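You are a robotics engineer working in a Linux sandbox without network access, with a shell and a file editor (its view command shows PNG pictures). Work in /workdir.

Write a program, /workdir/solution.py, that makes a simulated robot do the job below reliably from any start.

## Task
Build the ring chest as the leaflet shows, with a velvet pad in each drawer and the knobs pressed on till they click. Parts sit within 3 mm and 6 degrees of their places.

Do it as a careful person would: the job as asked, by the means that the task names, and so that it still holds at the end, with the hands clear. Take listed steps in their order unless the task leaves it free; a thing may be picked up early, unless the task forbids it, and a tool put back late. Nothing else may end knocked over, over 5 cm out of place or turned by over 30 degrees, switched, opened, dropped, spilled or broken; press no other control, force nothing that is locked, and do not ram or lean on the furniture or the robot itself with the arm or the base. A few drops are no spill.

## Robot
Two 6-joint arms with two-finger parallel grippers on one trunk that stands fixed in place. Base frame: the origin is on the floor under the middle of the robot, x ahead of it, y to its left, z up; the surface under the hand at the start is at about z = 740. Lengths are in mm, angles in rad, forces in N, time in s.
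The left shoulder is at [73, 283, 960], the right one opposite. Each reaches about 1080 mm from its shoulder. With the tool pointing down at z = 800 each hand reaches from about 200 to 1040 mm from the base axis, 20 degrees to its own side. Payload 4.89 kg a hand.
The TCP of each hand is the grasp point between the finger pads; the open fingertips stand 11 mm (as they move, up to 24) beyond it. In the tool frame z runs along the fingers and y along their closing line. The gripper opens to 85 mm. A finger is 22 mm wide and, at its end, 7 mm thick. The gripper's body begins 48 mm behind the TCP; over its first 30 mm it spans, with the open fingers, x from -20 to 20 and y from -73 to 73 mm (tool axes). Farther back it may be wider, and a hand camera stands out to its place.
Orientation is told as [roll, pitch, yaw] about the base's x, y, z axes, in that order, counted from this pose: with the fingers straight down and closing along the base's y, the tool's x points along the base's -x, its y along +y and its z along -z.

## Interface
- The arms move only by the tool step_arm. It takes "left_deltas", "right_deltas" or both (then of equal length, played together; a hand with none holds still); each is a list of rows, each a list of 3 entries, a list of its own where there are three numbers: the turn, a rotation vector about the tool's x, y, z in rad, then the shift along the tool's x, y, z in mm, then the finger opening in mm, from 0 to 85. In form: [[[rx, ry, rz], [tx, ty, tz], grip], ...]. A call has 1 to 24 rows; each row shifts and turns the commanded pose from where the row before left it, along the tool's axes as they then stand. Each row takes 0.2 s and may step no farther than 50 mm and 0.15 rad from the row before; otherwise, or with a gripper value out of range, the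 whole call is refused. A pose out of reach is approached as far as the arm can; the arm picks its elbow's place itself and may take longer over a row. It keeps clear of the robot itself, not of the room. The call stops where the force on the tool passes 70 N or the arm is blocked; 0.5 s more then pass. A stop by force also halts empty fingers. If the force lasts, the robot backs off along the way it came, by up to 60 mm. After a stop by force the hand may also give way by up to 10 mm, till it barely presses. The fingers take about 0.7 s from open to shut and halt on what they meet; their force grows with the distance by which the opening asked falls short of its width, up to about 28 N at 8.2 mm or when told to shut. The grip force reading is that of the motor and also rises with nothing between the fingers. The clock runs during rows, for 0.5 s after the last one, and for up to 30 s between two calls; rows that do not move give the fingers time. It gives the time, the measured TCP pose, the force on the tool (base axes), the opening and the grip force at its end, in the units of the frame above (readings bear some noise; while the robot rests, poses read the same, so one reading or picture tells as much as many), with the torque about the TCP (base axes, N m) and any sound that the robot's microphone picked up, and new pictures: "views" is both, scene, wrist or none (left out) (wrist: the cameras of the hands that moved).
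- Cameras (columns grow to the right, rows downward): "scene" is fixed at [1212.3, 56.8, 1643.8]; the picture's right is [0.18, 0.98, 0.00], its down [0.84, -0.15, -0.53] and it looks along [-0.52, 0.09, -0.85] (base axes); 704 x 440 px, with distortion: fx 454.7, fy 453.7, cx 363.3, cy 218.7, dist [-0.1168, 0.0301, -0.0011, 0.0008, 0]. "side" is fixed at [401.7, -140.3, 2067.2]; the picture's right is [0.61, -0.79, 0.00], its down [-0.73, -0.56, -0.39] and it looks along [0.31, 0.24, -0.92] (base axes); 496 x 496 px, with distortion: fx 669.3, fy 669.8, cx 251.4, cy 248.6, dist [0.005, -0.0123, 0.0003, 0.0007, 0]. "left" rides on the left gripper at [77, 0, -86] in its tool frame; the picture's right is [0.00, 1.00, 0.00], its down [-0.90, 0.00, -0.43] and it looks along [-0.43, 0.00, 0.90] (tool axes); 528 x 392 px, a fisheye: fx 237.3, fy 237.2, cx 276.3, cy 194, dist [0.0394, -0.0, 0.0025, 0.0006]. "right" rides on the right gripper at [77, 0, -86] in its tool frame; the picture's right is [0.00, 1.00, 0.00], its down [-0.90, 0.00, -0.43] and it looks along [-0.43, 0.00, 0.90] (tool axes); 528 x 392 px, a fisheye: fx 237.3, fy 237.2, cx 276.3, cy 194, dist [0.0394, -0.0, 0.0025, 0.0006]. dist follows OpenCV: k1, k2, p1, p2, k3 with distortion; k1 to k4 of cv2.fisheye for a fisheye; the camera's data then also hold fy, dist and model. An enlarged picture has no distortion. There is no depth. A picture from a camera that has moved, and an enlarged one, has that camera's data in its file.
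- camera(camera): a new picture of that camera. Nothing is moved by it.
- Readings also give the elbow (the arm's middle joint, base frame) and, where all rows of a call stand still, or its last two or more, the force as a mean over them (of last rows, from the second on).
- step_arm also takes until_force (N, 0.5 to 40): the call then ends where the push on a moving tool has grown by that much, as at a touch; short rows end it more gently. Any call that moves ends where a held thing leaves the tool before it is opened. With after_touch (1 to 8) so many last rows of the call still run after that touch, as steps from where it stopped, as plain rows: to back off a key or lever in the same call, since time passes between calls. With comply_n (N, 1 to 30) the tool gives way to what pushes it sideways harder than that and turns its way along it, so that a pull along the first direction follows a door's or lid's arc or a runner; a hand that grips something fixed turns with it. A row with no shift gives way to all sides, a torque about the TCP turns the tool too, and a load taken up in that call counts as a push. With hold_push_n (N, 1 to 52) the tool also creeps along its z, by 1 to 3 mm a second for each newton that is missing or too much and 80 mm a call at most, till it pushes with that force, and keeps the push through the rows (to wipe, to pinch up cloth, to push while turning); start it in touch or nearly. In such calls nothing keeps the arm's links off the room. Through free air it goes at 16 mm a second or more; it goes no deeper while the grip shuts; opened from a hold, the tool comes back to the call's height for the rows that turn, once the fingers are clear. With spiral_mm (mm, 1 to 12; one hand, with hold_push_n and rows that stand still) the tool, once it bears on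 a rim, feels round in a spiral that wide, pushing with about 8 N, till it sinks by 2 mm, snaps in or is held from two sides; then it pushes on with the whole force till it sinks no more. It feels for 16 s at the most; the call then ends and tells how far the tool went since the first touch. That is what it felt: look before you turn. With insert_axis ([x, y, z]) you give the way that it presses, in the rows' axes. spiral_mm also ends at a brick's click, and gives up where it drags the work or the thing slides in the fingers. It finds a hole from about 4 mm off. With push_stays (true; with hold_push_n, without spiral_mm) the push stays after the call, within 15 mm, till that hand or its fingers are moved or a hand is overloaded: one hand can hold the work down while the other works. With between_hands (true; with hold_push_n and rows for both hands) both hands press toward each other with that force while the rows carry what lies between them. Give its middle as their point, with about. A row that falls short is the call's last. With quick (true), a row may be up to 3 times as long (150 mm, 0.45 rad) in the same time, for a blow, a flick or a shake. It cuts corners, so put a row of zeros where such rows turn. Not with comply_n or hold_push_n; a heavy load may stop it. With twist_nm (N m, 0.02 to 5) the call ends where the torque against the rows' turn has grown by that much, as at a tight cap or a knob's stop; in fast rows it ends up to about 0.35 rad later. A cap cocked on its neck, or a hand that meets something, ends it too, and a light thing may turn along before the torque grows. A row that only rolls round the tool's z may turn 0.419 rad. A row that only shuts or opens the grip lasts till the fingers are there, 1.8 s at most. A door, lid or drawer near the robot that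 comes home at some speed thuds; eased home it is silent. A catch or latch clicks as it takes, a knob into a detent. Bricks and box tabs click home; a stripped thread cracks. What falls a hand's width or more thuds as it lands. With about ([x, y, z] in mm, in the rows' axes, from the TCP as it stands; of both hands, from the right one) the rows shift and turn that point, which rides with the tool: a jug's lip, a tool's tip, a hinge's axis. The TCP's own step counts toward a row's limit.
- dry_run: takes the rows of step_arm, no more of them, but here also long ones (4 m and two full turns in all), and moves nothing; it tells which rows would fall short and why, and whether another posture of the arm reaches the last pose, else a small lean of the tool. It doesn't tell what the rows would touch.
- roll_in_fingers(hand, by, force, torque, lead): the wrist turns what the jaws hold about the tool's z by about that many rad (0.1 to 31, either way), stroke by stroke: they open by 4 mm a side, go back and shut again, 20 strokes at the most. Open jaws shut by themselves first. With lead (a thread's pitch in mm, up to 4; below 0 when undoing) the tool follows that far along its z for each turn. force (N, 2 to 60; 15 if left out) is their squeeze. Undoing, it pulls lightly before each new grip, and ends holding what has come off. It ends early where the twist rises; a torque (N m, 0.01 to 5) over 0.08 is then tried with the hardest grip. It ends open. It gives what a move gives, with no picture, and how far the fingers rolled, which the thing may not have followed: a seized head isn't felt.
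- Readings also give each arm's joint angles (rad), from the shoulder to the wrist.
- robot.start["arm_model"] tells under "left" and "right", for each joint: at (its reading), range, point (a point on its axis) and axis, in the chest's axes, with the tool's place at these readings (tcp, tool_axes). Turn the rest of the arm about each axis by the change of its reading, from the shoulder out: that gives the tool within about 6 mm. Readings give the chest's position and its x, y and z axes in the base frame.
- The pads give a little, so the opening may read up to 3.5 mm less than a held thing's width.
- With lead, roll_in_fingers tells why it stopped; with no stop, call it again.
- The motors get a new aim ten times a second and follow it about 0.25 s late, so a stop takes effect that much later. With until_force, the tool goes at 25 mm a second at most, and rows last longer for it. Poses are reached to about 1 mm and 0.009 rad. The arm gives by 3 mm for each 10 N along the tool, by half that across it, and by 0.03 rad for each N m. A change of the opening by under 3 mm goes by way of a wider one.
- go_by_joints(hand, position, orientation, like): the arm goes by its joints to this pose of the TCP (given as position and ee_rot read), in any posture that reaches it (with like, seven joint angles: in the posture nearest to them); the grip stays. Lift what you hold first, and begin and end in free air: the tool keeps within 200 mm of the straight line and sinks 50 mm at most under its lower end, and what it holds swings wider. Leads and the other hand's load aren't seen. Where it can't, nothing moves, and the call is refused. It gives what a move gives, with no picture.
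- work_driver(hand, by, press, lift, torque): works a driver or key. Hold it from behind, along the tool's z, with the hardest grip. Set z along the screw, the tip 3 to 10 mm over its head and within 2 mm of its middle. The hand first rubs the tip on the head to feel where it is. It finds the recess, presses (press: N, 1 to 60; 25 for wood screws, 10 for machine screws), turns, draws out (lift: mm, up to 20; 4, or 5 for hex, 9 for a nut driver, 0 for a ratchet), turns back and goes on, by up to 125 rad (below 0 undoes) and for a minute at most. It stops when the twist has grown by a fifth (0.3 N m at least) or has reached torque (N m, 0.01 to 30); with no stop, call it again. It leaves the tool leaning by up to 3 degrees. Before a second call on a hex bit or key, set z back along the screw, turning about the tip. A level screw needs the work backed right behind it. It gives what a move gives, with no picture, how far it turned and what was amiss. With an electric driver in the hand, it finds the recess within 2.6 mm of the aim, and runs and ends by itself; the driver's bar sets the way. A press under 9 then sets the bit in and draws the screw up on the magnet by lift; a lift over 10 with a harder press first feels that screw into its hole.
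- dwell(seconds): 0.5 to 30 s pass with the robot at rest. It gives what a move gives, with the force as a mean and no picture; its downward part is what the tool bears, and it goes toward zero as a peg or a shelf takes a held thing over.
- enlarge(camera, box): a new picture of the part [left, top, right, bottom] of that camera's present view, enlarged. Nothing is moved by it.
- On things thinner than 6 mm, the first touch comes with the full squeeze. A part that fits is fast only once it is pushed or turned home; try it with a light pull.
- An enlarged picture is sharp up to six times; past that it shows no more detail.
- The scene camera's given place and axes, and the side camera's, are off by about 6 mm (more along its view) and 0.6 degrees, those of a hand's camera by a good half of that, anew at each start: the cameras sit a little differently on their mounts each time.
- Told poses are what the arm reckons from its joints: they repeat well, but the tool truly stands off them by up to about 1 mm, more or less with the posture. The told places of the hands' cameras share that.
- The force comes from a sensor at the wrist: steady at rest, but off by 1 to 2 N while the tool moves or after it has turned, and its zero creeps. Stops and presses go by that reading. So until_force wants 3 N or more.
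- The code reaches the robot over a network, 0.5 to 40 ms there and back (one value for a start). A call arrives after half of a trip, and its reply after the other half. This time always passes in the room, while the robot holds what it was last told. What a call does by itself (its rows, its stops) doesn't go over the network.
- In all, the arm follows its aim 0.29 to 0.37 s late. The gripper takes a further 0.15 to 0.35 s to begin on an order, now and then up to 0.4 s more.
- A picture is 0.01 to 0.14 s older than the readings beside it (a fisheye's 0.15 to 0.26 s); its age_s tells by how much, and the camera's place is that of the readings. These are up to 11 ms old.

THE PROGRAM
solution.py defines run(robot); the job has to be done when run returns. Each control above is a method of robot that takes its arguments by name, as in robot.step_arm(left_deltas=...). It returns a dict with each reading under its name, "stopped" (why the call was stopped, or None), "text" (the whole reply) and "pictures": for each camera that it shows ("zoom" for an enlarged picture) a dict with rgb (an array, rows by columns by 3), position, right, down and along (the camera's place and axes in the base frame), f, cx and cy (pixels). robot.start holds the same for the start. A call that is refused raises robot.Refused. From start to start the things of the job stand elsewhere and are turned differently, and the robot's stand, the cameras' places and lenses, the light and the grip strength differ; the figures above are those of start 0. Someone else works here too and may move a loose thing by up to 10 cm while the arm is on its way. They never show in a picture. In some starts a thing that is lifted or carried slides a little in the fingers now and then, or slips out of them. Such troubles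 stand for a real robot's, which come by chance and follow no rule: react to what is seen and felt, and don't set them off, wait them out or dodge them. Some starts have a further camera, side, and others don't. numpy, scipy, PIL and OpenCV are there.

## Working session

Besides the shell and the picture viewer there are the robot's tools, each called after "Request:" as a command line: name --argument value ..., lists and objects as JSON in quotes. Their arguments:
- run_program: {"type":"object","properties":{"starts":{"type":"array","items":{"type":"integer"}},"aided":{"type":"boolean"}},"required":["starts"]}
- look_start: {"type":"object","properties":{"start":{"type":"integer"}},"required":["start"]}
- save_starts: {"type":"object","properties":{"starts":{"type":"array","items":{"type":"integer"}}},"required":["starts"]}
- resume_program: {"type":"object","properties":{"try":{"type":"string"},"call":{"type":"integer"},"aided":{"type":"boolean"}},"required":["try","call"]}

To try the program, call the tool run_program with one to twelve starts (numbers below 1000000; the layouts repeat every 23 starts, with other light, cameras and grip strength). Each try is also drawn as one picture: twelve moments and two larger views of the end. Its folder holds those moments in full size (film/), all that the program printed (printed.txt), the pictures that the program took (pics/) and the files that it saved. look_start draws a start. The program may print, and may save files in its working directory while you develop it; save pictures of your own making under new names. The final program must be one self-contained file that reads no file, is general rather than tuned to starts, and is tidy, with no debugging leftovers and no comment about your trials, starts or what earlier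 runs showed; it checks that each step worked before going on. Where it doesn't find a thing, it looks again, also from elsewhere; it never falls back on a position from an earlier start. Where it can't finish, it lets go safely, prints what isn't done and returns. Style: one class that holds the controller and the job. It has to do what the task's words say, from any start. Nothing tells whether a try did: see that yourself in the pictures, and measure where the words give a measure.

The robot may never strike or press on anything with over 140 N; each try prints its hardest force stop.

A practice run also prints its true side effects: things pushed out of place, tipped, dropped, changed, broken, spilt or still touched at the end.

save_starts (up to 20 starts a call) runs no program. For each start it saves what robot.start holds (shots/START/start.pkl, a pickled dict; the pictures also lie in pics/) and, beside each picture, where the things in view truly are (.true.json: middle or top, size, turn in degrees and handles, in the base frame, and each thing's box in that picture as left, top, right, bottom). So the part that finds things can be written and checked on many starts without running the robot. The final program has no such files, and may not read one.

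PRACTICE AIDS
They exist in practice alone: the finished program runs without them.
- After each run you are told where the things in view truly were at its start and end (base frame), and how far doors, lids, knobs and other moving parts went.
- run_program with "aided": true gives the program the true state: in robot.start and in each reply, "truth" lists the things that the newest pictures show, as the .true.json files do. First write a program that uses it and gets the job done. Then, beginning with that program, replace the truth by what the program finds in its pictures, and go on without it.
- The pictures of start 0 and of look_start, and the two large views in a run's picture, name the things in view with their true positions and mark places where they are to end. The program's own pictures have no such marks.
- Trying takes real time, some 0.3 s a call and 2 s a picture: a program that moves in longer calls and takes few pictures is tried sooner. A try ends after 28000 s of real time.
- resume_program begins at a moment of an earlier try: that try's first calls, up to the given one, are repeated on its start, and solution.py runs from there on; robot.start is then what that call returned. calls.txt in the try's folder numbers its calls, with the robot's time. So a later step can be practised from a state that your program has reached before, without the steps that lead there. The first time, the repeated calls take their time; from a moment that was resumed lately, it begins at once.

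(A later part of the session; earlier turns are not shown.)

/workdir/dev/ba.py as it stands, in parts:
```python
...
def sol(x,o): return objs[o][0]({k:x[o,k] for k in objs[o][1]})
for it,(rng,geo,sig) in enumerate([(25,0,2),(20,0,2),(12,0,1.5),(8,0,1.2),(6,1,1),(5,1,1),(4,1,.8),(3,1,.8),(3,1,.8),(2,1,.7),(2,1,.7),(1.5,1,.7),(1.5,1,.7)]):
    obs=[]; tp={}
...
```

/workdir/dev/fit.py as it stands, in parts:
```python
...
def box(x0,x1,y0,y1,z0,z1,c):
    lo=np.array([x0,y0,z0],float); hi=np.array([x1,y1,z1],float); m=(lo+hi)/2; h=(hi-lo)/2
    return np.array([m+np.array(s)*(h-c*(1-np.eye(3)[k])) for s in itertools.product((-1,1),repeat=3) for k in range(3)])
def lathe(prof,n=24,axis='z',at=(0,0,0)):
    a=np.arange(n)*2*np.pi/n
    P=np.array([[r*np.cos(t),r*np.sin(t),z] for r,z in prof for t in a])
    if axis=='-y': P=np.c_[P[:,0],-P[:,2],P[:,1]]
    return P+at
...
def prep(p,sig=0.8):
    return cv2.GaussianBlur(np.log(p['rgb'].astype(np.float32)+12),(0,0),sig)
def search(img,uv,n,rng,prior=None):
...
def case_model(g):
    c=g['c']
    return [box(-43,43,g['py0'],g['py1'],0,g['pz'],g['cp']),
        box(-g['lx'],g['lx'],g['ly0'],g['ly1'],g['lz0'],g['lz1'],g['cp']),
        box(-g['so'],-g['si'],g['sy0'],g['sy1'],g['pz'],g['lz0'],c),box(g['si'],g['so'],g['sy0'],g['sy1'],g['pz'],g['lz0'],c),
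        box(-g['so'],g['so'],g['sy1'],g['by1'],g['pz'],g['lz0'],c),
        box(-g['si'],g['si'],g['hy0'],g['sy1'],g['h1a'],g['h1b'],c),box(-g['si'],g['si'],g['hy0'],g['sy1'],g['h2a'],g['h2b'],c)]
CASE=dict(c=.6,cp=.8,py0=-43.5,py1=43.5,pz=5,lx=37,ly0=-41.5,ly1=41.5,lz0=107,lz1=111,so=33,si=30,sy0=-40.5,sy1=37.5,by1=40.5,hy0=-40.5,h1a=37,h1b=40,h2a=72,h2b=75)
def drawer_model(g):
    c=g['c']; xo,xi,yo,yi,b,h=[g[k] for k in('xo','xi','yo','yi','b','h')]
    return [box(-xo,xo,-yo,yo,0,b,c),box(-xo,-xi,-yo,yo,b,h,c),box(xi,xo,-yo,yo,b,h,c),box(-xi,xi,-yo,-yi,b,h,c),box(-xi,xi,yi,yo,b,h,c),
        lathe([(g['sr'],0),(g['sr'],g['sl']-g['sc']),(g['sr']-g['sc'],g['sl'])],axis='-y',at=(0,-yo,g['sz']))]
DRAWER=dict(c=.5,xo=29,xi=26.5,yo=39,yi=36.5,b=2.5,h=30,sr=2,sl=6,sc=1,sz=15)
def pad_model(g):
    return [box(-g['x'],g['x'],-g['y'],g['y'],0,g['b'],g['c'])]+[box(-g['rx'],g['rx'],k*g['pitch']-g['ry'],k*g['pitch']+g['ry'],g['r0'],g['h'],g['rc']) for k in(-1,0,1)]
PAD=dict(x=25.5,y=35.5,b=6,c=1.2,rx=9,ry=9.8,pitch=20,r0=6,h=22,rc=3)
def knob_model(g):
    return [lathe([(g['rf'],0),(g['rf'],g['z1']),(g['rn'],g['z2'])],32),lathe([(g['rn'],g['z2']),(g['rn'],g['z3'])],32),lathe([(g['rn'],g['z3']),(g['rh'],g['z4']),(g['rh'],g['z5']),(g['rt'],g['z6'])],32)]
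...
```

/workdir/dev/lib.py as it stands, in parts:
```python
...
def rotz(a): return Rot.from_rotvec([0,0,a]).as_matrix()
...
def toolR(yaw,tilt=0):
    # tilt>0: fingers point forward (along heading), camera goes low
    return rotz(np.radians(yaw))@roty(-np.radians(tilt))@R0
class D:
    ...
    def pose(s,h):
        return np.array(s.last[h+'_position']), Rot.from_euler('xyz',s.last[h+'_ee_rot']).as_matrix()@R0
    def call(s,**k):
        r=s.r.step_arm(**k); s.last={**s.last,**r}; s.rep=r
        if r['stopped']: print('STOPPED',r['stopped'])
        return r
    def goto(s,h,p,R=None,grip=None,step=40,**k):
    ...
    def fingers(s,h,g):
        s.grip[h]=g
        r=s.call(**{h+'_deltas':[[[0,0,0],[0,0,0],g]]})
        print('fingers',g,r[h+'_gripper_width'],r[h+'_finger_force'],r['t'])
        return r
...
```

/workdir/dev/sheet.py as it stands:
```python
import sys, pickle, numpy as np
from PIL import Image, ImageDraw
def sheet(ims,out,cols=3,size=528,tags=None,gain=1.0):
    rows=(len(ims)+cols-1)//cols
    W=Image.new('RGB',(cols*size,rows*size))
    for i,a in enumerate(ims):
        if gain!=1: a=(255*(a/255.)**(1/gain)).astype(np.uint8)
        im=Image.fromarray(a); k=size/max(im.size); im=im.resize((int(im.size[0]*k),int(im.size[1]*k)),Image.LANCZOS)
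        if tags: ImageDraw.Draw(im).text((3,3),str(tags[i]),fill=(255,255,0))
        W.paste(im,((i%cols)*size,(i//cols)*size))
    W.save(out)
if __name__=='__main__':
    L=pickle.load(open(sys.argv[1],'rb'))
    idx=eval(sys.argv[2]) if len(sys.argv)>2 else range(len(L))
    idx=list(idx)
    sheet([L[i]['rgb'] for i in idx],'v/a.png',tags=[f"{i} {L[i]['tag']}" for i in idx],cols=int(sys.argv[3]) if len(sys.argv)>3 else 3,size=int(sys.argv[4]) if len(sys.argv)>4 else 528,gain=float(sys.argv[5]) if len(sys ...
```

View /workdir/v/a.png

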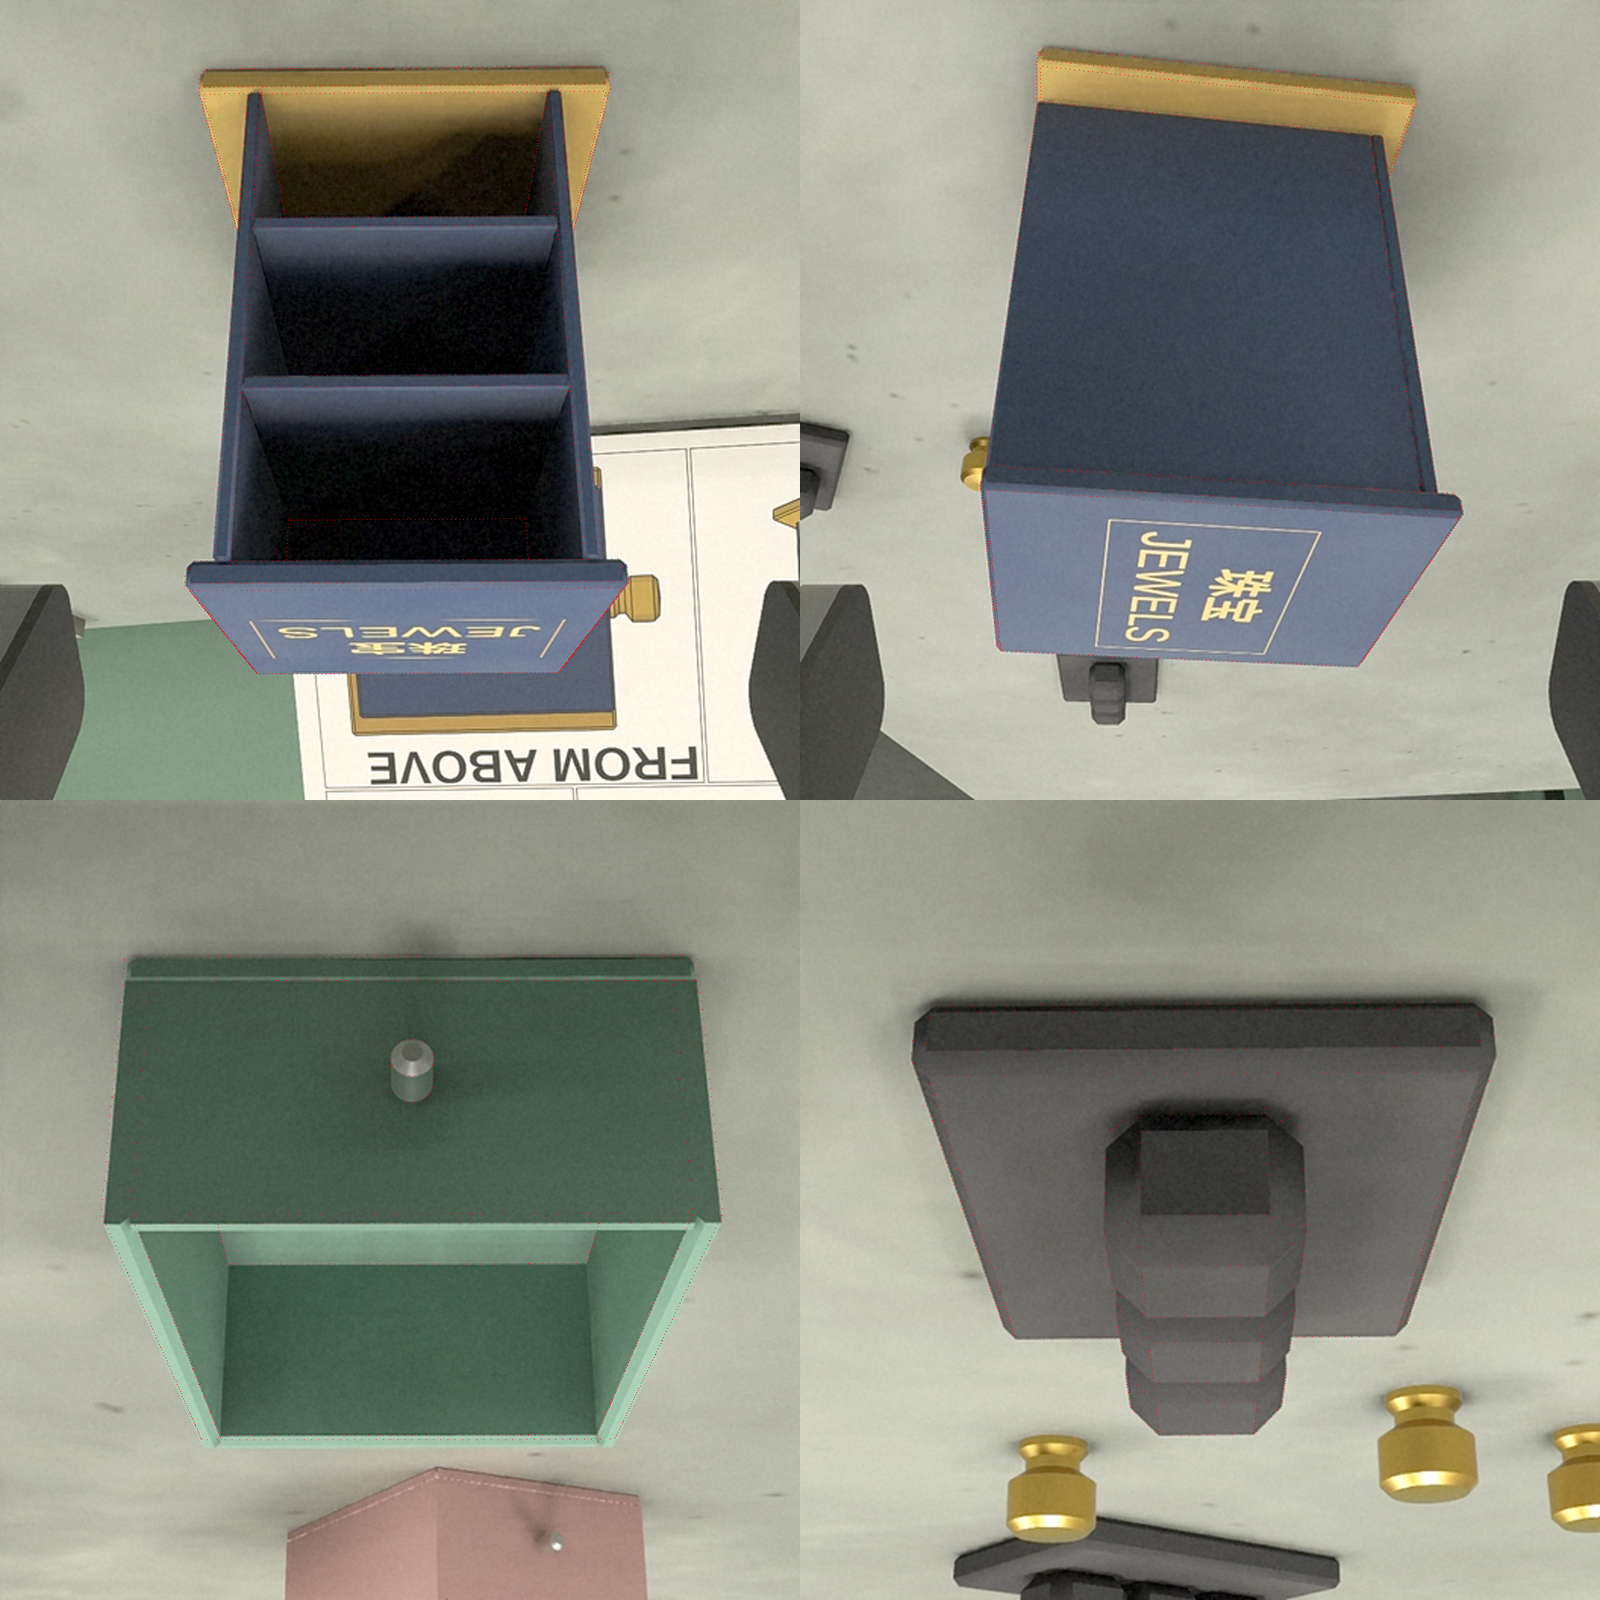

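```bash
cd /workdir; python3 - <<'E'
import sys; sys.path.insert(0,'dev')
import pickle, numpy as np, cv2
from sheet import sheet
L=pickle.load(open('runs/005_start6/log.pkl','rb'))
def crop(i,x,y,w=90,g=1.0):
    a=L[i]['rgb'][y:y+w,x:x+w].astype(float)/255; a=a**g; a=(a-a.min())/(np.percentile(a,99)-a.min())
    return cv2.resize((np.clip(a,0,1)*255).astype(np.uint8),(400,400),interpolation=cv2.INTER_CUBIC)
ims=[crop(7,115,95,50),crop(7,240,80,60),crop(11,60,200,60),crop(11,245,95,56),crop(11,75,35,50),crop(0,125,35,60,.5),crop(0,140,225,60,.4),crop(0,115,345,60,.4),crop(1,225,255,60,.4),crop(1,235,85,60,.4),crop(10,225,115,50),crop(9,75,255,50)]
sheet(ims,'v/a.png',4,380)
E
```

```text
(no output)
```

View /workdir/v/a.png

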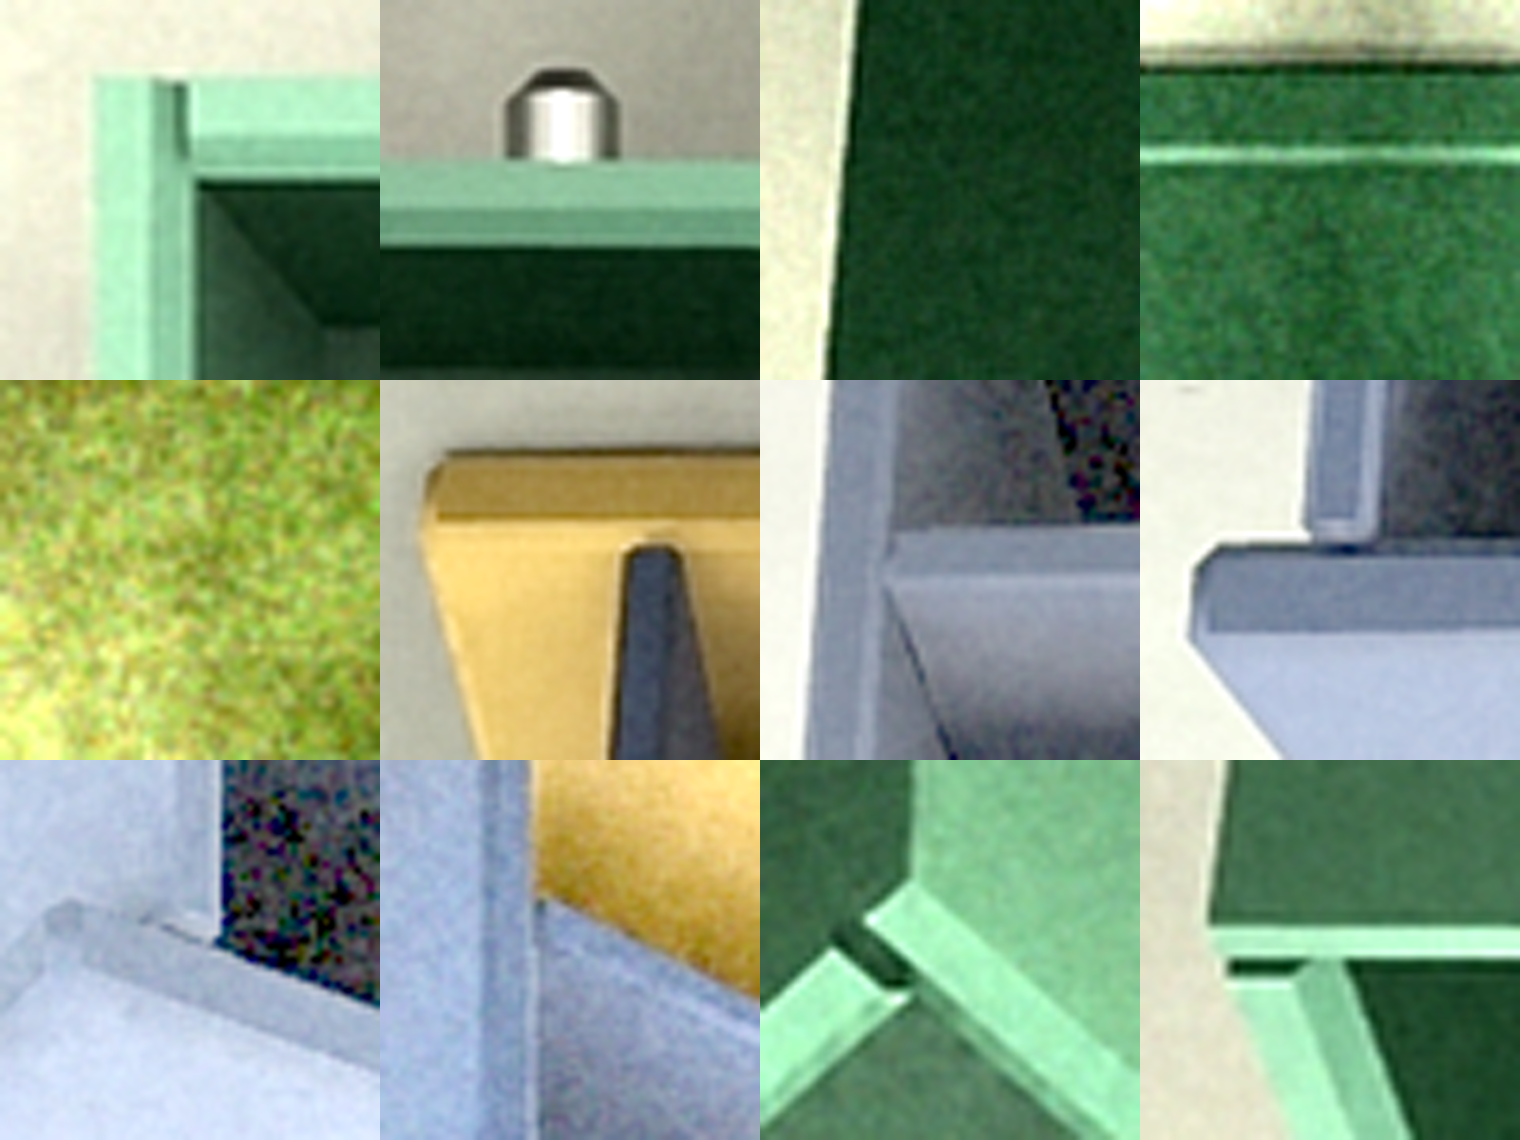

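```bash
cd /workdir; python3 - <<'E'
import re
s=open('dev/fit.py').read()
s=s.replace("np.log(p['rgb'].astype(np.float32)+12)","p['rgb'].astype(np.float32)/100")
a=s.index("def drawer_model"); b=s.index("def pad_model")
s=s[:a]+'''def drawer_model(g):
    xo,xi,yo,yi,b,h,cw,ch=[g[k] for k in('xo','xi','yo','yi','b','h','cw','ch')]
    out=[box(-xo,xo,-yo,yo,0,b,.5)]
    for s in(-1,1):
        out.append(np.array([[s*x,y,z] for y in(-yo,yo) for x,z in[(xo,b),(xi,b),(xi,h-ch),(xi+cw,h),(xo,h)]]))
        out.append(np.array([[x,s*y,z] for x in(-xi,xi) for y,z in[(yo,b),(yi,b),(yi,h-ch),(yi+cw,h),(yo,h)]]))
    return out+[lathe([(g['sr'],0),(g['sr'],g['sl']-1),(g['sr']-1,g['sl'])],axis='-y',at=(0,-yo,g['sz']))]
DRAWER=dict(xo=29,xi=26.5,yo=39,yi=36.5,b=2.5,h=30,sr=2,sl=6,sz=15,cw=1,ch=1.5)
'''+s[b:]
s=s.replace("c=g['c']\n    return [box(-43","c=.5\n    return [box(-43")
s=re.sub(r"CASE=dict.*","CASE=dict(cp=1,py0=-43.5,py1=43.5,pz=6,lx=37,ly0=-43.5,ly1=40.5,lz0=107,lz1=111,so=32.5,si=30,sy0=-43.5,sy1=35,by1=37.5,hy0=-43.5,h1a=38,h1b=40.5,h2a=72.5,h2b=75)",s)
s=s.replace("PAD=dict(x=25.5,y=35.5,b=6,c=1.2,rx=9,ry=9.8,pitch=20,r0=6,h=22,rc=3)","PAD=dict(x=25.5,y=35.5,b=7,c=1.5,rx=9,ry=9.8,pitch=20,r0=6,h=22,rc=3.3)")
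open('dev/fit.py','w').write(s)
s=open('dev/ba.py').read()
s=s.replace("(6,1,1),(5,1,1),(4,1,.8),","(6,0,1),(4,0,1),(3.1,1,.8),")
open('dev/ba.py','w').write(s)
E
python3 dev/ba.py | head -18
```

```text
0 6602 2.2775069780237676 [ 0.78  0.15  1.15 -1.4  -1.64 -5.94] 740.49
1 6761 1.6075243947732936 [ 0.87  0.42  1.31 -1.88 -1.78 -6.66] 740.85
2 6798 0.7828994944966607 [ 0.72  0.36  1.47 -1.78 -2.12 -6.49] 740.74
3 6693 0.586847237293287 [ 0.83  0.48  1.34 -1.9  -1.9  -6.43] 740.83
4 6506 0.5205357639932939 [ 0.92  0.51  1.36 -1.9  -1.79 -6.42] 740.85
5 6401 0.47907717668457006 [ 0.85  0.46  1.33 -1.86 -1.84 -6.44] 740.88
6 6303 0.19402280289447155 [ 0.32  0.68  1.14 -2.07 -2.25 -8.39] 740.72
7 14478 0.25883022166993813 [ 0.23  0.58  1.19 -2.   -2.28 -7.4 ] 740.77
8 14551 0.24722510589772412 [ 0.18  0.6   1.16 -2.02 -2.31 -7.47] 740.76
9 14216 0.19792325459520643 [ 0.16  0.59  1.18 -2.02 -2.31 -7.45] 740.7
10 14139 0.19195020452858463 [ 0.16  0.6   1.18 -2.02 -2.3  -7.44] 740.68
11 13768 0.17873828108289688 [ 0.16  0.59  1.19 -2.02 -2.3  -7.42] 740.66
12 13739 0.17649129097959146 [ 0.16  0.59  1.19 -2.02 -2.29 -7.42] 740.65
case {'cp': 0.96, 'py0': -43.53, 'py1': 43.56, 'pz': 6.87, 'lx': 37.02, 'ly0': -43.7, 'ly1': 40.49, 'lz0': 107.04, 'lz1': 112.05, 'so': 32.65, 'si': 29.67, 'sy0': -43.58, 'sy1': 34.86, 'by1': 37.99, 'hy0': -43.6, 'h1a': 38.17, 'h1b': 41.29, 'h2a': 72.52, 'h2b': 75.66, 'X': 922.26, 'Y': 64.07, 'A': -106.9}
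drawer {'xo': 29.03, 'xi': 26.48, 'yo': 39.02, 'yi': 36.49, 'b': 3.72, 'h': 30.74, 'sr': 2.01, 'sl': 6.0, 'sz': 15.68, 'cw': 1.01, 'ch': 1.05, 'X': 718.95, 'Y': 213.12, 'A': -85.52}
pad {'x': 25.71, 'y': 35.75, 'b': 7.74, 'c': 1.58, 'rx': 9.03, 'ry': 9.77, 'pitch': 20.03, 'r0': 6.08, 'h': 22.73, 'rc': 3.38, 'X': 738.21, 'Y': -23.07, 'A': 57.29}
knob {'rf': 6.01, 'rn': 4.6, 'rh': 7.52, 'rt': 6.02, 'z1': 2.28, 'z2': 3.29, 'z3': 5.74, 'z4': 7.76, 'z5': 14.77, 'z6': 16.29, 'X': 814.14, 'Y': -102.86, 'A': -0.64}
[[ 0.08 -0.03  0.01 -0.03 -0.06  0.01]
```

```bash
cd /workdir; cat > dev/e3.py <<'E'
def run(robot):
    d=D(robot); h='left'
    p=np.array([800,330,830.]); R=toolR(0,0)
    d.goto(h,p,R)
    def st(rows,tag,**k):
        r=d.call(left_deltas=rows,**k); q,Rq=d.pose(h)
        print(tag,np.round(q-p,2),np.round(Rot.from_matrix(Rq@R.T).as_rotvec()*1000,1),r['t'],r['left_force'],r['left_gripper_width'])
    z=[[0,0,0],[0,0,0],85]
    for i in range(3): st([z],'zero')
    for i in range(2): st([z]*5,'zero5')
    for i in range(2):
        r=robot.dwell(seconds=1); print('dwell',r['left_position'],r['left_ee_rot'],r['left_force'])
    for i in range(5): st([[[0,0,0],[0,0.3,0],85]],'y+.3')
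    for i in range(5): st([[[0,0,0],[0,-0.3,0],85]],'y-.3')
    for i in range(3): st([[[0,0,0],[0,0,2],85]],'z+2')
    for i in range(3): st([[[0,0,0],[0,0,-2],85]],'z-2')
    for i in range(3): st([[[0,0,0],[10,0,0],85]],'x+10')
    for i in range(3): st([[[0,0,0],[-10,0,0],85]],'x-10')
    for i in range(3): st([[[0,0,.004],[0,0,0],85]],'rz')
    for i in range(3): st([[[0,0,-.004],[0,0,0],85]],'-rz')
    for i in range(3): st([[[0,.004,0],[0,0,0],85]],'ry')
    for i in range(3): st([[[0,-.004,0],[0,0,0],85]],'-ry')
    for g in (85,70,58,40,18,0):
        d.goto(h,[800,330,772],R); d.fingers(h,g)
        r=d.goto(h,[800,330,745],R,step=2,until_force=4)
        print('touch',g,r['left_position'],r['left_force'],r['left_gripper_width'])
        r=robot.dwell(seconds=.5); print('dwell',r['left_position'],r['left_ee_rot'],r['left_force'])
        st([[[0,0,0],[0,0,0],g]]*2,'zero')
        st([[[0,0,0],[0,0,-5],g]],'up5')
    print(d.rep['text'])
    d.goto(h,[800,330,900],R)
    print(robot.dry_run(left_deltas=[[[0,0,0],[-400,0,0],0]]))
E
cat dev/lib.py dev/e3.py > solution.py
```

```text
(no output)
```

Request:
run_program --starts '[6]'

```text
start 6: the program ran to its end; ended at 89 s after 80 calls; force stops 0; side effects: none; picture: runs/006_start6/film.png
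truly, at the start (base frame, mm): ring chest case middle [923.0, 65.0, 796.0], turned -107.0 degrees; ring drawer middle [716.0, 213.0, 755.0], turned -85.0 degrees; velvet ring pad middle [739.0, -22.0, 751.0], turned 57.0 degrees; ring drawer middle [906.0, 442.0, 755.0], turned -83.0 degrees; velvet ring pad middle [898.0, -140.0, 751.0], turned 108.0 degrees; ring drawer middle [926.0, 245.0, 755.0], turned -115.0 degrees; velvet ring pad middle [816.0, -256.0, 751.0], turned 167.0 degrees; brass drawer knob middle [815.0, -102.0, 748.0], turned 134.0 degrees; brass drawer knob middle [860.0, -24.0, 748.0], turned 105.0 degrees; brass drawer knob middle [826.0, -38.0, 748.0], turned -175.0 degrees
truly, at the end (base frame, mm): ring chest case middle [923.0, 65.0, 796.0], turned -107.0 degrees; ring drawer middle [716.0, 213.0, 755.0], turned -85.0 degrees; velvet ring pad middle [739.0, -22.0, 751.0], turned 57.0 degrees; ring drawer middle [906.0, 442.0, 755.0], turned -83.0 degrees; velvet ring pad middle [898.0, -140.0, 751.0], turned 108.0 degrees; ring drawer middle [926.0, 245.0, 755.0], turned -115.0 degrees; velvet ring pad middle [816.0, -256.0, 751.0], turned 167.0 degrees; brass drawer knob middle [815.0, -102.0, 748.0], turned 134.0 degrees; brass drawer knob middle [860.0, -24.0, 748.0], turned 105.0 degrees; brass drawer knob middle [826.0, -38.0, 748.0], turned -175.0 degrees; leaflet middle [1193.0, 159.0, 873.0], turned -98.0 degrees
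1 0.2 0.4] [-0.004  0.002 -0.003] t 74.1 F [0.0, 1.0, -0.3] w 40.4
fingers 18 18.4 0.2 75.6
STOPPED stopped in row 7 (left hand): the force on the tool changed by as much as was asked; the commanded pose now lies on the row's line, as far along as the tool got
goto left [800. 330. 745.] err [-0.5 -0.2 19.5] [-0.002  0.002 -0.003] t 77.5 F [0.5, -0.3, 1.4] w 18.4
touch 18 [799.5, 329.8, 764.5] [0.5, -0.3, 1.4] 18.4
dwell [799.5, 329.8, 764.6] [-0.004, 0.002, -0.003] [0.9, -0.3, 0.2]
zero [ -0.5  -0.2 -65.4] [-4.  2. -3.] 79.6 [0.5, 0.0, 0.5] 18.4
up5 [ -0.7  -0.4 -60.5] [-4.  2. -3.] 80.5 [1.0, 0.6, -0.6] 18.4
goto left [800. 330. 772.] err [ 0.5 -0.1 -0.1] [ 0.004 -0.004 -0.003] t 81.4 F [0.5, 0.4, -1.4] w 18.4
fingers 0 0.0 29.6 82.7
STOPPED stopped in row 6 (left hand): the force on the tool changed by as much as was asked; the commanded pose now lies on the row's line, as far along as the tool got
goto left [800. 330. 745.] err [ 0.4 -0.2 19.3] [ 0.004 -0.002 -0.003] t 84.5 F [-0.7, -0.4, 2.4] w 0.0
touch 0 [800.4, 329.8, 764.3] [-0.7, -0.4, 2.4] 0.0
dwell [800.4, 329.8, 764.4] [0.004, -0.004, -0.003] [-0.6, -0.7, 1.6]
zero [  0.4  -0.3 -65.6] [ 4. -4. -3.] 86.7 [-0.8, -0.6, 2.2] 0.0
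up5 [  0.5  -0.4 -60.5] [ 4. -4. -3.] 87.6 [0.4, -1.2, 1.5] 0.0
t: 87.6
left_position: [800.5, 329.6, 769.5]
left_ee_rot: [0.004, -0.004, -0.003]
left_force: [0.4, -1.2, 1.5]
left_torque: [0.17, 0.05, 0.02]
left_gripper_width: 0.0
left_finger_force: 30.0
left_joint angles: [-0.058, 0.841, 0.0, 1.361, 2.208, 1.574, -0.061]
left_elbow: [376.9, 430.9, 1243.1]
right_position: [601.7, -250.7, 1057.8]
right_ee_rot: [0.0, 0.0, 0.0]
right_force: [0.0, -0.2, -0.2]
right_torque: [0.02, 0.02, 0.01]
right_gripper_width: 85.2
right_finger_force: 0.0
right_joint angles: [0.065, 0.161, 0.0, 1.614, 1.775, 1.571, 0.065]
right_elbow: [126.9, -408.9, 1380.0]
left joints allow a turn about the tool's z of: [2.967, -2.967]
chest position: [0.1, -0.0, 960.2]
chest axes: [[1.0, 0.0, 0.0], [0.0, 1.0, 0.0], [0.0, 0.0, 1.0]]
goto left [800. 330. 900.] err [0.2 0.3 0.1] [-0.003 -0.     0.002] t 89.1 F [-0.7, -0.4, 0.6] w 0.0
{'stopped': None, 'text': 'left hand would fall short: row 1 (row 1: joint 3 at its end (1 is at the shoulder); short by 238.0 mm and 0.0 rad; no clear posture reaches the last pose from here)', 'left hand would fall short': 'row 1 (row 1: joint 3 at its end (1 is at the shoulder); short by 238.0 mm and 0.0 rad; no clear posture reaches the last pose from here)', 'pictures': {}}
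```

```bash
cd /workdir; grep -v STOPPED runs/006_start6/printed.txt | head -82
```

```text
goto left [800. 330. 830.] err [-0.7 -0.1 -0.3] [-0.002  0.    -0.002] t 2.3 F [0.1, -0.1, 0.4] w 85.2
zero [-0.9  0.  -0.3] [ 0. -2.  0.] 3.2 [-0.4, -0.4, -0.2] 85.2
zero [-0.9  0.  -0.3] [ 0. -2.  0.] 4.2 [-0.3, -0.2, -0.2] 85.2
zero [-0.9  0.  -0.3] [ 0. -2.  0.] 5.0 [-0.1, 0.0, -0.2] 85.2
zero5 [-0.9  0.  -0.3] [ 0. -2.  0.] 6.8 [-0.1, -0.3, 0.1] 85.2
zero5 [-0.9  0.  -0.3] [ 0. -2.  0.] 8.5 [-0.1, -0.4, 0.2] 85.2
dwell [799.1, 330.0, 829.7] [0.0, -0.002, 0.0] [0.1, -0.2, 0.3]
dwell [799.1, 330.0, 829.7] [0.0, -0.002, 0.0] [0.0, -0.1, 0.1]
y+.3 [-0.9  0.  -0.3] [ 0. -2.  0.] 12.4 [0.0, -0.3, 0.4] 85.2
y+.3 [-0.9  0.  -0.3] [ 0. -2.  0.] 13.3 [0.0, -0.2, 0.4] 85.2
y+.3 [-0.2  0.6 -0.5] [ 0. -2.  0.] 14.2 [-0.7, 0.2, 0.6] 85.2
y+.3 [-0.2  0.6 -0.5] [ 0. -2.  0.] 15.1 [-1.0, 0.1, 0.2] 85.2
y+.3 [-0.2  0.6 -0.5] [ 0. -2.  0.] 16.0 [-0.9, -0.1, 0.0] 85.2
y-.3 [-0.2  0.6 -0.5] [ 0. -2.  0.] 16.9 [-1.2, -0.1, 0.1] 85.2
y-.3 [-0.2  0.6 -0.5] [ 0. -2.  0.] 17.8 [-0.9, -0.3, 0.1] 85.2
y-.3 [-0.2  0.6 -0.5] [ 0. -2.  0.] 18.7 [-0.9, -0.4, 0.5] 85.2
y-.3 [-0.7 -0.2 -0.6] [ 0. -2.  0.] 19.6 [-0.3, 0.2, 0.2] 85.2
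y-.3 [-0.7 -0.1 -0.5] [ 0. -2.  0.] 20.5 [-0.4, 0.3, 0.2] 85.2
z+2 [-0.7 -0.2 -2.5] [ 0. -2.  0.] 21.4 [-0.6, 0.5, 0.2] 85.2
z+2 [-0.9 -0.1 -4.3] [ 0. -2.  0.] 22.3 [-0.8, -0.1, 0.0] 85.2
z+2 [-0.9 -0.2 -6.6] [ 0. -2.  0.] 23.2 [-0.8, -0.2, 0.7] 85.2
z-2 [-0.7 -0.1 -4.6] [ 0. -2.  0.] 24.1 [-0.9, 0.1, 0.3] 85.2
z-2 [-0.7 -0.1 -2.6] [ 0. -2.  0.] 25.0 [-0.7, 0.4, 0.6] 85.2
z-2 [-1.  -0.3 -0.4] [ 0. -2.  0.] 25.9 [-1.0, 0.1, 0.0] 85.2
x+10 [-10.7   0.2  -0.7] [ 0. -2.  0.] 26.9 [-0.8, 0.0, 0.0] 85.2
x+10 [-20.3  -0.1  -0.7] [ 0. -2.  0.] 27.8 [0.3, -0.6, 0.0] 85.2
x+10 [-30.1  -0.5  -0.6] [ 0. -2.  0.] 28.7 [0.2, 0.8, 0.4] 85.2
x-10 [-21.2  -0.3  -0.6] [0. 0. 0.] 29.6 [-0.2, 0.5, 0.2] 85.2
x-10 [-11.1  -0.1  -0.4] [0. 0. 0.] 30.5 [0.2, 0.0, 0.2] 85.2
x-10 [-0.7 -0.4  0. ] [0. 0. 0.] 31.4 [-0.9, -0.5, 0.1] 85.2
rz [-0.8 -0.3  0. ] [ 0. -2.  0.] 32.3 [-0.8, -0.6, 0.3] 85.2
rz [-0.8 -0.3  0. ] [ -0.  -2. -10.] 33.2 [-1.1, 0.0, 0.5] 85.2
rz [-0.8 -0.3  0. ] [-0. -2. -9.] 34.1 [-0.9, 0.1, 0.7] 85.2
-rz [-0.8 -0.3  0. ] [-0. -2. -9.] 35.0 [-0.8, 0.1, 0.9] 85.2
-rz [-0.8 -0.3  0. ] [-0. -2. -9.] 35.9 [-0.9, 0.2, 0.6] 85.2
-rz [-0.8 -0.3  0. ] [ 0. -2.  0.] 36.8 [-0.5, 0.3, 0.4] 85.2
ry [-0.8 -0.3  0. ] [ 0. -2.  0.] 37.7 [-0.4, 0.3, 0.5] 85.2
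ry [-0.7 -0.3  0. ] [-4. 10.  0.] 38.6 [-0.7, 0.1, 0.0] 85.2
ry [-0.7 -0.3  0. ] [-4. 10.  0.] 39.5 [-0.7, -0.5, 0.1] 85.2
-ry [-0.7 -0.3  0. ] [-4. 10.  0.] 40.4 [-0.7, -0.4, 0.4] 85.2
-ry [-0.7 -0.3  0. ] [-4. 10.  0.] 41.3 [-0.6, -0.5, 0.4] 85.2
-ry [-0.8 -0.3  0. ] [ 0. -2.  0.] 42.2 [0.0, -0.5, 0.0] 85.2
goto left [800. 330. 772.] err [0.3 0.3 0.1] [-0.002  0.003 -0.002] t 43.3 F [0.0, -1.0, 0.3] w 85.2
fingers 85 85.2 0.0 44.2
goto left [800. 330. 745.] err [0.  0.2 6.3] [0.    0.002 0.   ] t 47.4 F [-0.5, 0.9, 0.6] w 85.2
touch 85 [800.0, 330.2, 751.3] [-0.5, 0.9, 0.6] 85.2
dwell [800.0, 330.2, 751.3] [-0.002, 0.002, 0.0] [-0.8, 0.7, -0.3]
zero [  0.    0.2 -78.7] [-2.  2.  0.] 49.5 [-0.5, 0.5, -0.4] 85.2
up5 [  0.2   0.2 -73.6] [-2.  2. -2.] 50.5 [-0.6, 0.6, -0.6] 85.2
goto left [800. 330. 772.] err [ 0.   0.2 -0.7] [ 0.005 -0.002  0.   ] t 51.4 F [-0.8, 0.9, -0.4] w 85.2
fingers 70 70.4 0.1 52.7
goto left [800. 330. 745.] err [ 0.4  0.1 11.5] [0.    0.002 0.   ] t 55.2 F [-0.3, 0.5, 0.2] w 70.4
touch 70 [800.4, 330.1, 756.5] [-0.3, 0.5, 0.2] 70.4
dwell [800.4, 330.1, 756.5] [-0.002, 0.002, 0.0] [-0.1, 0.1, -0.2]
zero [  0.4   0.1 -73.5] [-2.  2.  0.] 57.4 [-0.4, 0.3, -0.3] 70.4
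up5 [  0.1   0.  -68.3] [-2.  3.  0.] 58.3 [0.5, -0.1, 0.0] 70.4
goto left [800. 330. 772.] err [0.1 0.1 0. ] [-0.002  0.002  0.   ] t 59.2 F [0.2, -0.2, -0.6] w 70.4
fingers 58 58.4 0.0 60.5
goto left [800. 330. 745.] err [ 0.4 -0.1 14.7] [0.    0.002 0.   ] t 62.8 F [-0.7, -0.4, 1.0] w 58.4
touch 58 [800.4, 329.9, 759.7] [-0.7, -0.4, 1.0] 58.4
dwell [800.4, 329.9, 759.7] [0.0, 0.002, -0.002] [-0.8, -0.2, 0.5]
zero [  0.4  -0.1 -70.3] [-2.  2. -2.] 64.9 [-0.8, 0.1, 0.8] 58.4
up5 [  0.2  -0.2 -65.4] [-2.  2. -2.] 65.8 [-0.5, 0.4, 0.3] 58.4
goto left [800. 330. 772.] err [-0.4  0.4 -0.2] [ 0.005 -0.004  0.007] t 66.7 F [-0.7, -0.4, 0.9] w 58.4
fingers 40 40.4 0.1 68.2
goto left [800. 330. 745.] err [-0.1  0.  18.1] [ 0.003 -0.002  0.007] t 70.2 F [0.8, 0.8, 0.9] w 40.4
touch 40 [799.9, 330.0, 763.1] [0.8, 0.8, 0.9] 40.4
dwell [799.9, 330.0, 763.1] [0.003, -0.002, 0.005] [-0.1, 1.2, 0.3]
zero [ -0.1   0.  -66.9] [ 3. -2.  5.] 72.3 [0.2, 1.2, 0.2] 40.4
up5 [ -0.2   0.4 -62.1] [ 3. -4.  5.] 73.2 [0.4, 0.9, 0.5] 40.4
goto left [800. 330. 772.] err [0.1 0.2 0.4] [-0.004  0.002 -0.003] t 74.1 F [0.0, 1.0, -0.3] w 40.4
fingers 18 18.4 0.2 75.6
goto left [800. 330. 745.] err [-0.5 -0.2 19.5] [-0.002  0.002 -0.003] t 77.5 F [0.5, -0.3, 1.4] w 18.4
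touch 18 [799.5, 329.8, 764.5] [0.5, -0.3, 1.4] 18.4
dwell [799.5, 329.8, 764.6] [-0.004, 0.002, -0.003] [0.9, -0.3, 0.2]
zero [ -0.5  -0.2 -65.4] [-4.  2. -3.] 79.6 [0.5, 0.0, 0.5] 18.4
up5 [ -0.7  -0.4 -60.5] [-4.  2. -3.] 80.5 [1.0, 0.6, -0.6] 18.4
goto left [800. 330. 772.] err [ 0.5 -0.1 -0.1] [ 0.004 -0.004 -0.003] t 81.4 F [0.5, 0.4, -1.4] w 18.4
fingers 0 0.0 29.6 82.7
goto left [800. 330. 745.] err [ 0.4 -0.2 19.3] [ 0.004 -0.002 -0.003] t 84.5 F [-0.7, -0.4, 2.4] w 0.0
touch 0 [800.4, 329.8, 764.3] [-0.7, -0.4, 2.4] 0.0
dwell [800.4, 329.8, 764.4] [0.004, -0.004, -0.003] [-0.6, -0.7, 1.6]
```

```bash
cd /workdir; cat > dev/e4.py <<'E'
def run(robot):
    d=D(robot); h='left'
    c=list(d.pose(h)); rec=[]
    def go(p,R,tag,n=None,still=0,show=True):
        rv=Rot.from_matrix(c[1].T@R).as_rotvec()
        n=n or int(max(1,np.ceil(np.linalg.norm(p-c[0])/40),np.ceil(np.linalg.norm(rv)/0.14)))
        rows=[]; Rc=c[1]
        for i in range(n):
            rows.append([(rv/n).tolist(),(Rc.T@(p-c[0])/n).tolist(),85]); Rc=Rc@Rot.from_rotvec(rv/n).as_matrix()
        rows+=[[[0,0,0],[0,0,0],85]]*still
        r=d.call(left_deltas=rows); c[0]=p; c[1]=R; q,Rq=d.pose(h)
        if show: print(tag,np.round(q-p,2),np.round(Rot.from_matrix(Rq@R.T).as_rotvec()*1000,0),r['left_joint angles'])
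    p=np.array([800,300,830.]); R=toolR(20,20)
    go(p,R,'first'); go(p,R,'still',still=3)
    rng=np.random.default_rng(0)
    for v in ([0,0,4],[4,0,0],[0,4,0],[-4,0,0],[0,0,30]):
        for i in range(3):
            go(p+v,R,'away',show=False); go(p,R,'back%s'%v)
    for i in range(3):
        go(p,toolR(22,20),'away',show=False); go(p,R,'backyaw')
    for i in range(3):
        go(p+[0,0,4],toolR(22,22),'away',show=False); go(p,R,'backall')
    for i in range(12): go(p+[0,.25*i,0],R,'creep y')
    for i in range(10): go(p+[0,3,0]+i*2*rotz(.35)[:,0],R,'fwd')
    for i in range(8): go(p+[0,3,0]+18*rotz(.35)[:,0],toolR(20+i*.15,20),'yaw')
    for i in range(5):
        go(p+[0,3,4],R,'away',show=False); go(p+[0,.2*i,0],R,'dither y')
E
cat dev/lib.py dev/e4.py > solution.py
```

```text
(no output)
```

Request:
run_program --starts '[6]'

```text
start 6: the program ran to its end; ended at 78 s after 84 calls; force stops 0; side effects: none; picture: runs/007_start6/film.png
truly, at the start (base frame, mm): ring chest case middle [923.0, 65.0, 796.0], turned -107.0 degrees; ring drawer middle [716.0, 213.0, 755.0], turned -85.0 degrees; velvet ring pad middle [739.0, -22.0, 751.0], turned 57.0 degrees; ring drawer middle [906.0, 442.0, 755.0], turned -83.0 degrees; velvet ring pad middle [898.0, -140.0, 751.0], turned 108.0 degrees; ring drawer middle [926.0, 245.0, 755.0], turned -115.0 degrees; velvet ring pad middle [816.0, -256.0, 751.0], turned 167.0 degrees; brass drawer knob middle [815.0, -102.0, 748.0], turned 134.0 degrees; brass drawer knob middle [860.0, -24.0, 748.0], turned 105.0 degrees; brass drawer knob middle [826.0, -38.0, 748.0], turned -175.0 degrees
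truly, at the end (base frame, mm): ring chest case middle [923.0, 65.0, 796.0], turned -107.0 degrees; ring drawer middle [716.0, 213.0, 755.0], turned -85.0 degrees; velvet ring pad middle [739.0, -22.0, 751.0], turned 57.0 degrees; ring drawer middle [906.0, 442.0, 755.0], turned -83.0 degrees; velvet ring pad middle [898.0, -140.0, 751.0], turned 108.0 degrees; ring drawer middle [926.0, 245.0, 755.0], turned -115.0 degrees; velvet ring pad middle [816.0, -256.0, 751.0], turned 167.0 degrees; brass drawer knob middle [815.0, -102.0, 748.0], turned 134.0 degrees; brass drawer knob middle [860.0, -24.0, 748.0], turned 105.0 degrees; brass drawer knob middle [826.0, -38.0, 748.0], turned -175.0 degrees; leaflet middle [1193.0, 159.0, 873.0], turned -98.0 degrees
eep y [ 0.  -0.5  0.5] [-2.  1. -1.] [0.019, 0.705, 0.0, 1.585, 2.615, 1.693, 0.349]
creep y [ 0.   -0.65  0.5 ] [-2.  1. -1.] [0.019, 0.705, 0.0, 1.585, 2.615, 1.693, 0.349]
creep y [-1.  -0.7  0.5] [-2.  1. -1.] [0.019, 0.703, 0.0, 1.588, 2.618, 1.693, 0.347]
creep y [-0.2   0.05  0.4 ] [-2.  1. -1.] [0.017, 0.703, 0.0, 1.587, 2.616, 1.693, 0.346]
creep y [-0.2 -0.2  0.4] [-2.  1. -1.] [0.017, 0.703, 0.0, 1.587, 2.616, 1.693, 0.347]
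creep y [-0.2  -0.45  0.4 ] [-2.  1. -1.] [0.017, 0.703, 0.0, 1.587, 2.616, 1.693, 0.347]
fwd [-0.2 -0.7  0.4] [-2.  1. -1.] [0.017, 0.703, 0.0, 1.587, 2.616, 1.693, 0.347]
fwd [-0.18 -0.19  0.7 ] [-2.  1. -1.] [0.016, 0.707, 0.0, 1.58, 2.613, 1.691, 0.346]
fwd [-0.76 -0.87  0.5 ] [-2.  1. -1.] [0.016, 0.709, 0.0, 1.576, 2.611, 1.691, 0.344]
fwd [-0.64 -0.46  0.6 ] [-2.  1. -1.] [0.014, 0.712, 0.0, 1.569, 2.609, 1.691, 0.342]
fwd [-0.31 -0.44  0.5 ] [-2.  1. -1.] [0.014, 0.716, 0.0, 1.562, 2.606, 1.691, 0.342]
fwd [ 0.01 -0.43  0.4 ] [-2.  1. -1.] [0.012, 0.719, 0.0, 1.555, 2.602, 1.691, 0.34]
fwd [-0.37 -0.71  0.5 ] [-2.  1. -1.] [0.01, 0.721, 0.0, 1.552, 2.601, 1.689, 0.34]
fwd [-0.25 -0.2   0.5 ] [-2.  1. -1.] [0.01, 0.724, 0.0, 1.545, 2.597, 1.689, 0.339]
fwd [-0.13 -0.09  0.5 ] [-2.  1. -1.] [0.009, 0.728, 0.0, 1.539, 2.594, 1.689, 0.337]
fwd [-0.01 -0.27  0.6 ] [-2.  1. -1.] [0.007, 0.731, 0.0, 1.531, 2.59, 1.689, 0.337]
yaw [ 0.09 -0.27  0.6 ] [-2.  1. -1.] [0.007, 0.733, 0.0, 1.531, 2.592, 1.689, 0.337]
yaw [ 0.09 -0.27  0.6 ] [-2.  1. -3.] [0.007, 0.731, 0.0, 1.531, 2.592, 1.689, 0.337]
yaw [ 0.09 -0.27  0.6 ] [-2.  1. -6.] [0.007, 0.731, 0.0, 1.531, 2.592, 1.689, 0.337]
yaw [ 0.09 -0.37  0.6 ] [-2.  0. -1.] [0.009, 0.733, 0.0, 1.529, 2.588, 1.693, 0.346]
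yaw [ 0.09 -0.37  0.6 ] [-2.  0. -3.] [0.009, 0.733, 0.0, 1.529, 2.588, 1.693, 0.346]
yaw [ 0.09 -0.37  0.6 ] [-2.  0. -6.] [0.009, 0.733, 0.0, 1.529, 2.588, 1.693, 0.346]
yaw [ 0.09 -0.37  0.6 ] [-2.  1.  1.] [0.01, 0.733, 0.0, 1.529, 2.587, 1.695, 0.356]
yaw [ 0.09 -0.37  0.6 ] [-2.  1. -2.] [0.01, 0.733, 0.0, 1.529, 2.587, 1.695, 0.356]
dither y [ 0.4 -0.9  0.6] [-2.  1. -1.] [0.023, 0.705, 0.0, 1.583, 2.615, 1.695, 0.351]
dither y [0.1 0.2 0.4] [-2.  1. -1.] [0.021, 0.705, 0.0, 1.583, 2.615, 1.693, 0.349]
dither y [0.1 0.  0.2] [-2.  1. -1.] [0.021, 0.705, 0.0, 1.583, 2.615, 1.693, 0.349]
dither y [ 0.3 -0.2  0.4] [-2.  1. -1.] [0.021, 0.705, 0.0, 1.583, 2.615, 1.693, 0.349]
dither y [ 0.1 -0.4  0.5] [-2.  1. -1.] [0.021, 0.705, 0.0, 1.583, 2.615, 1.693, 0.349]
```

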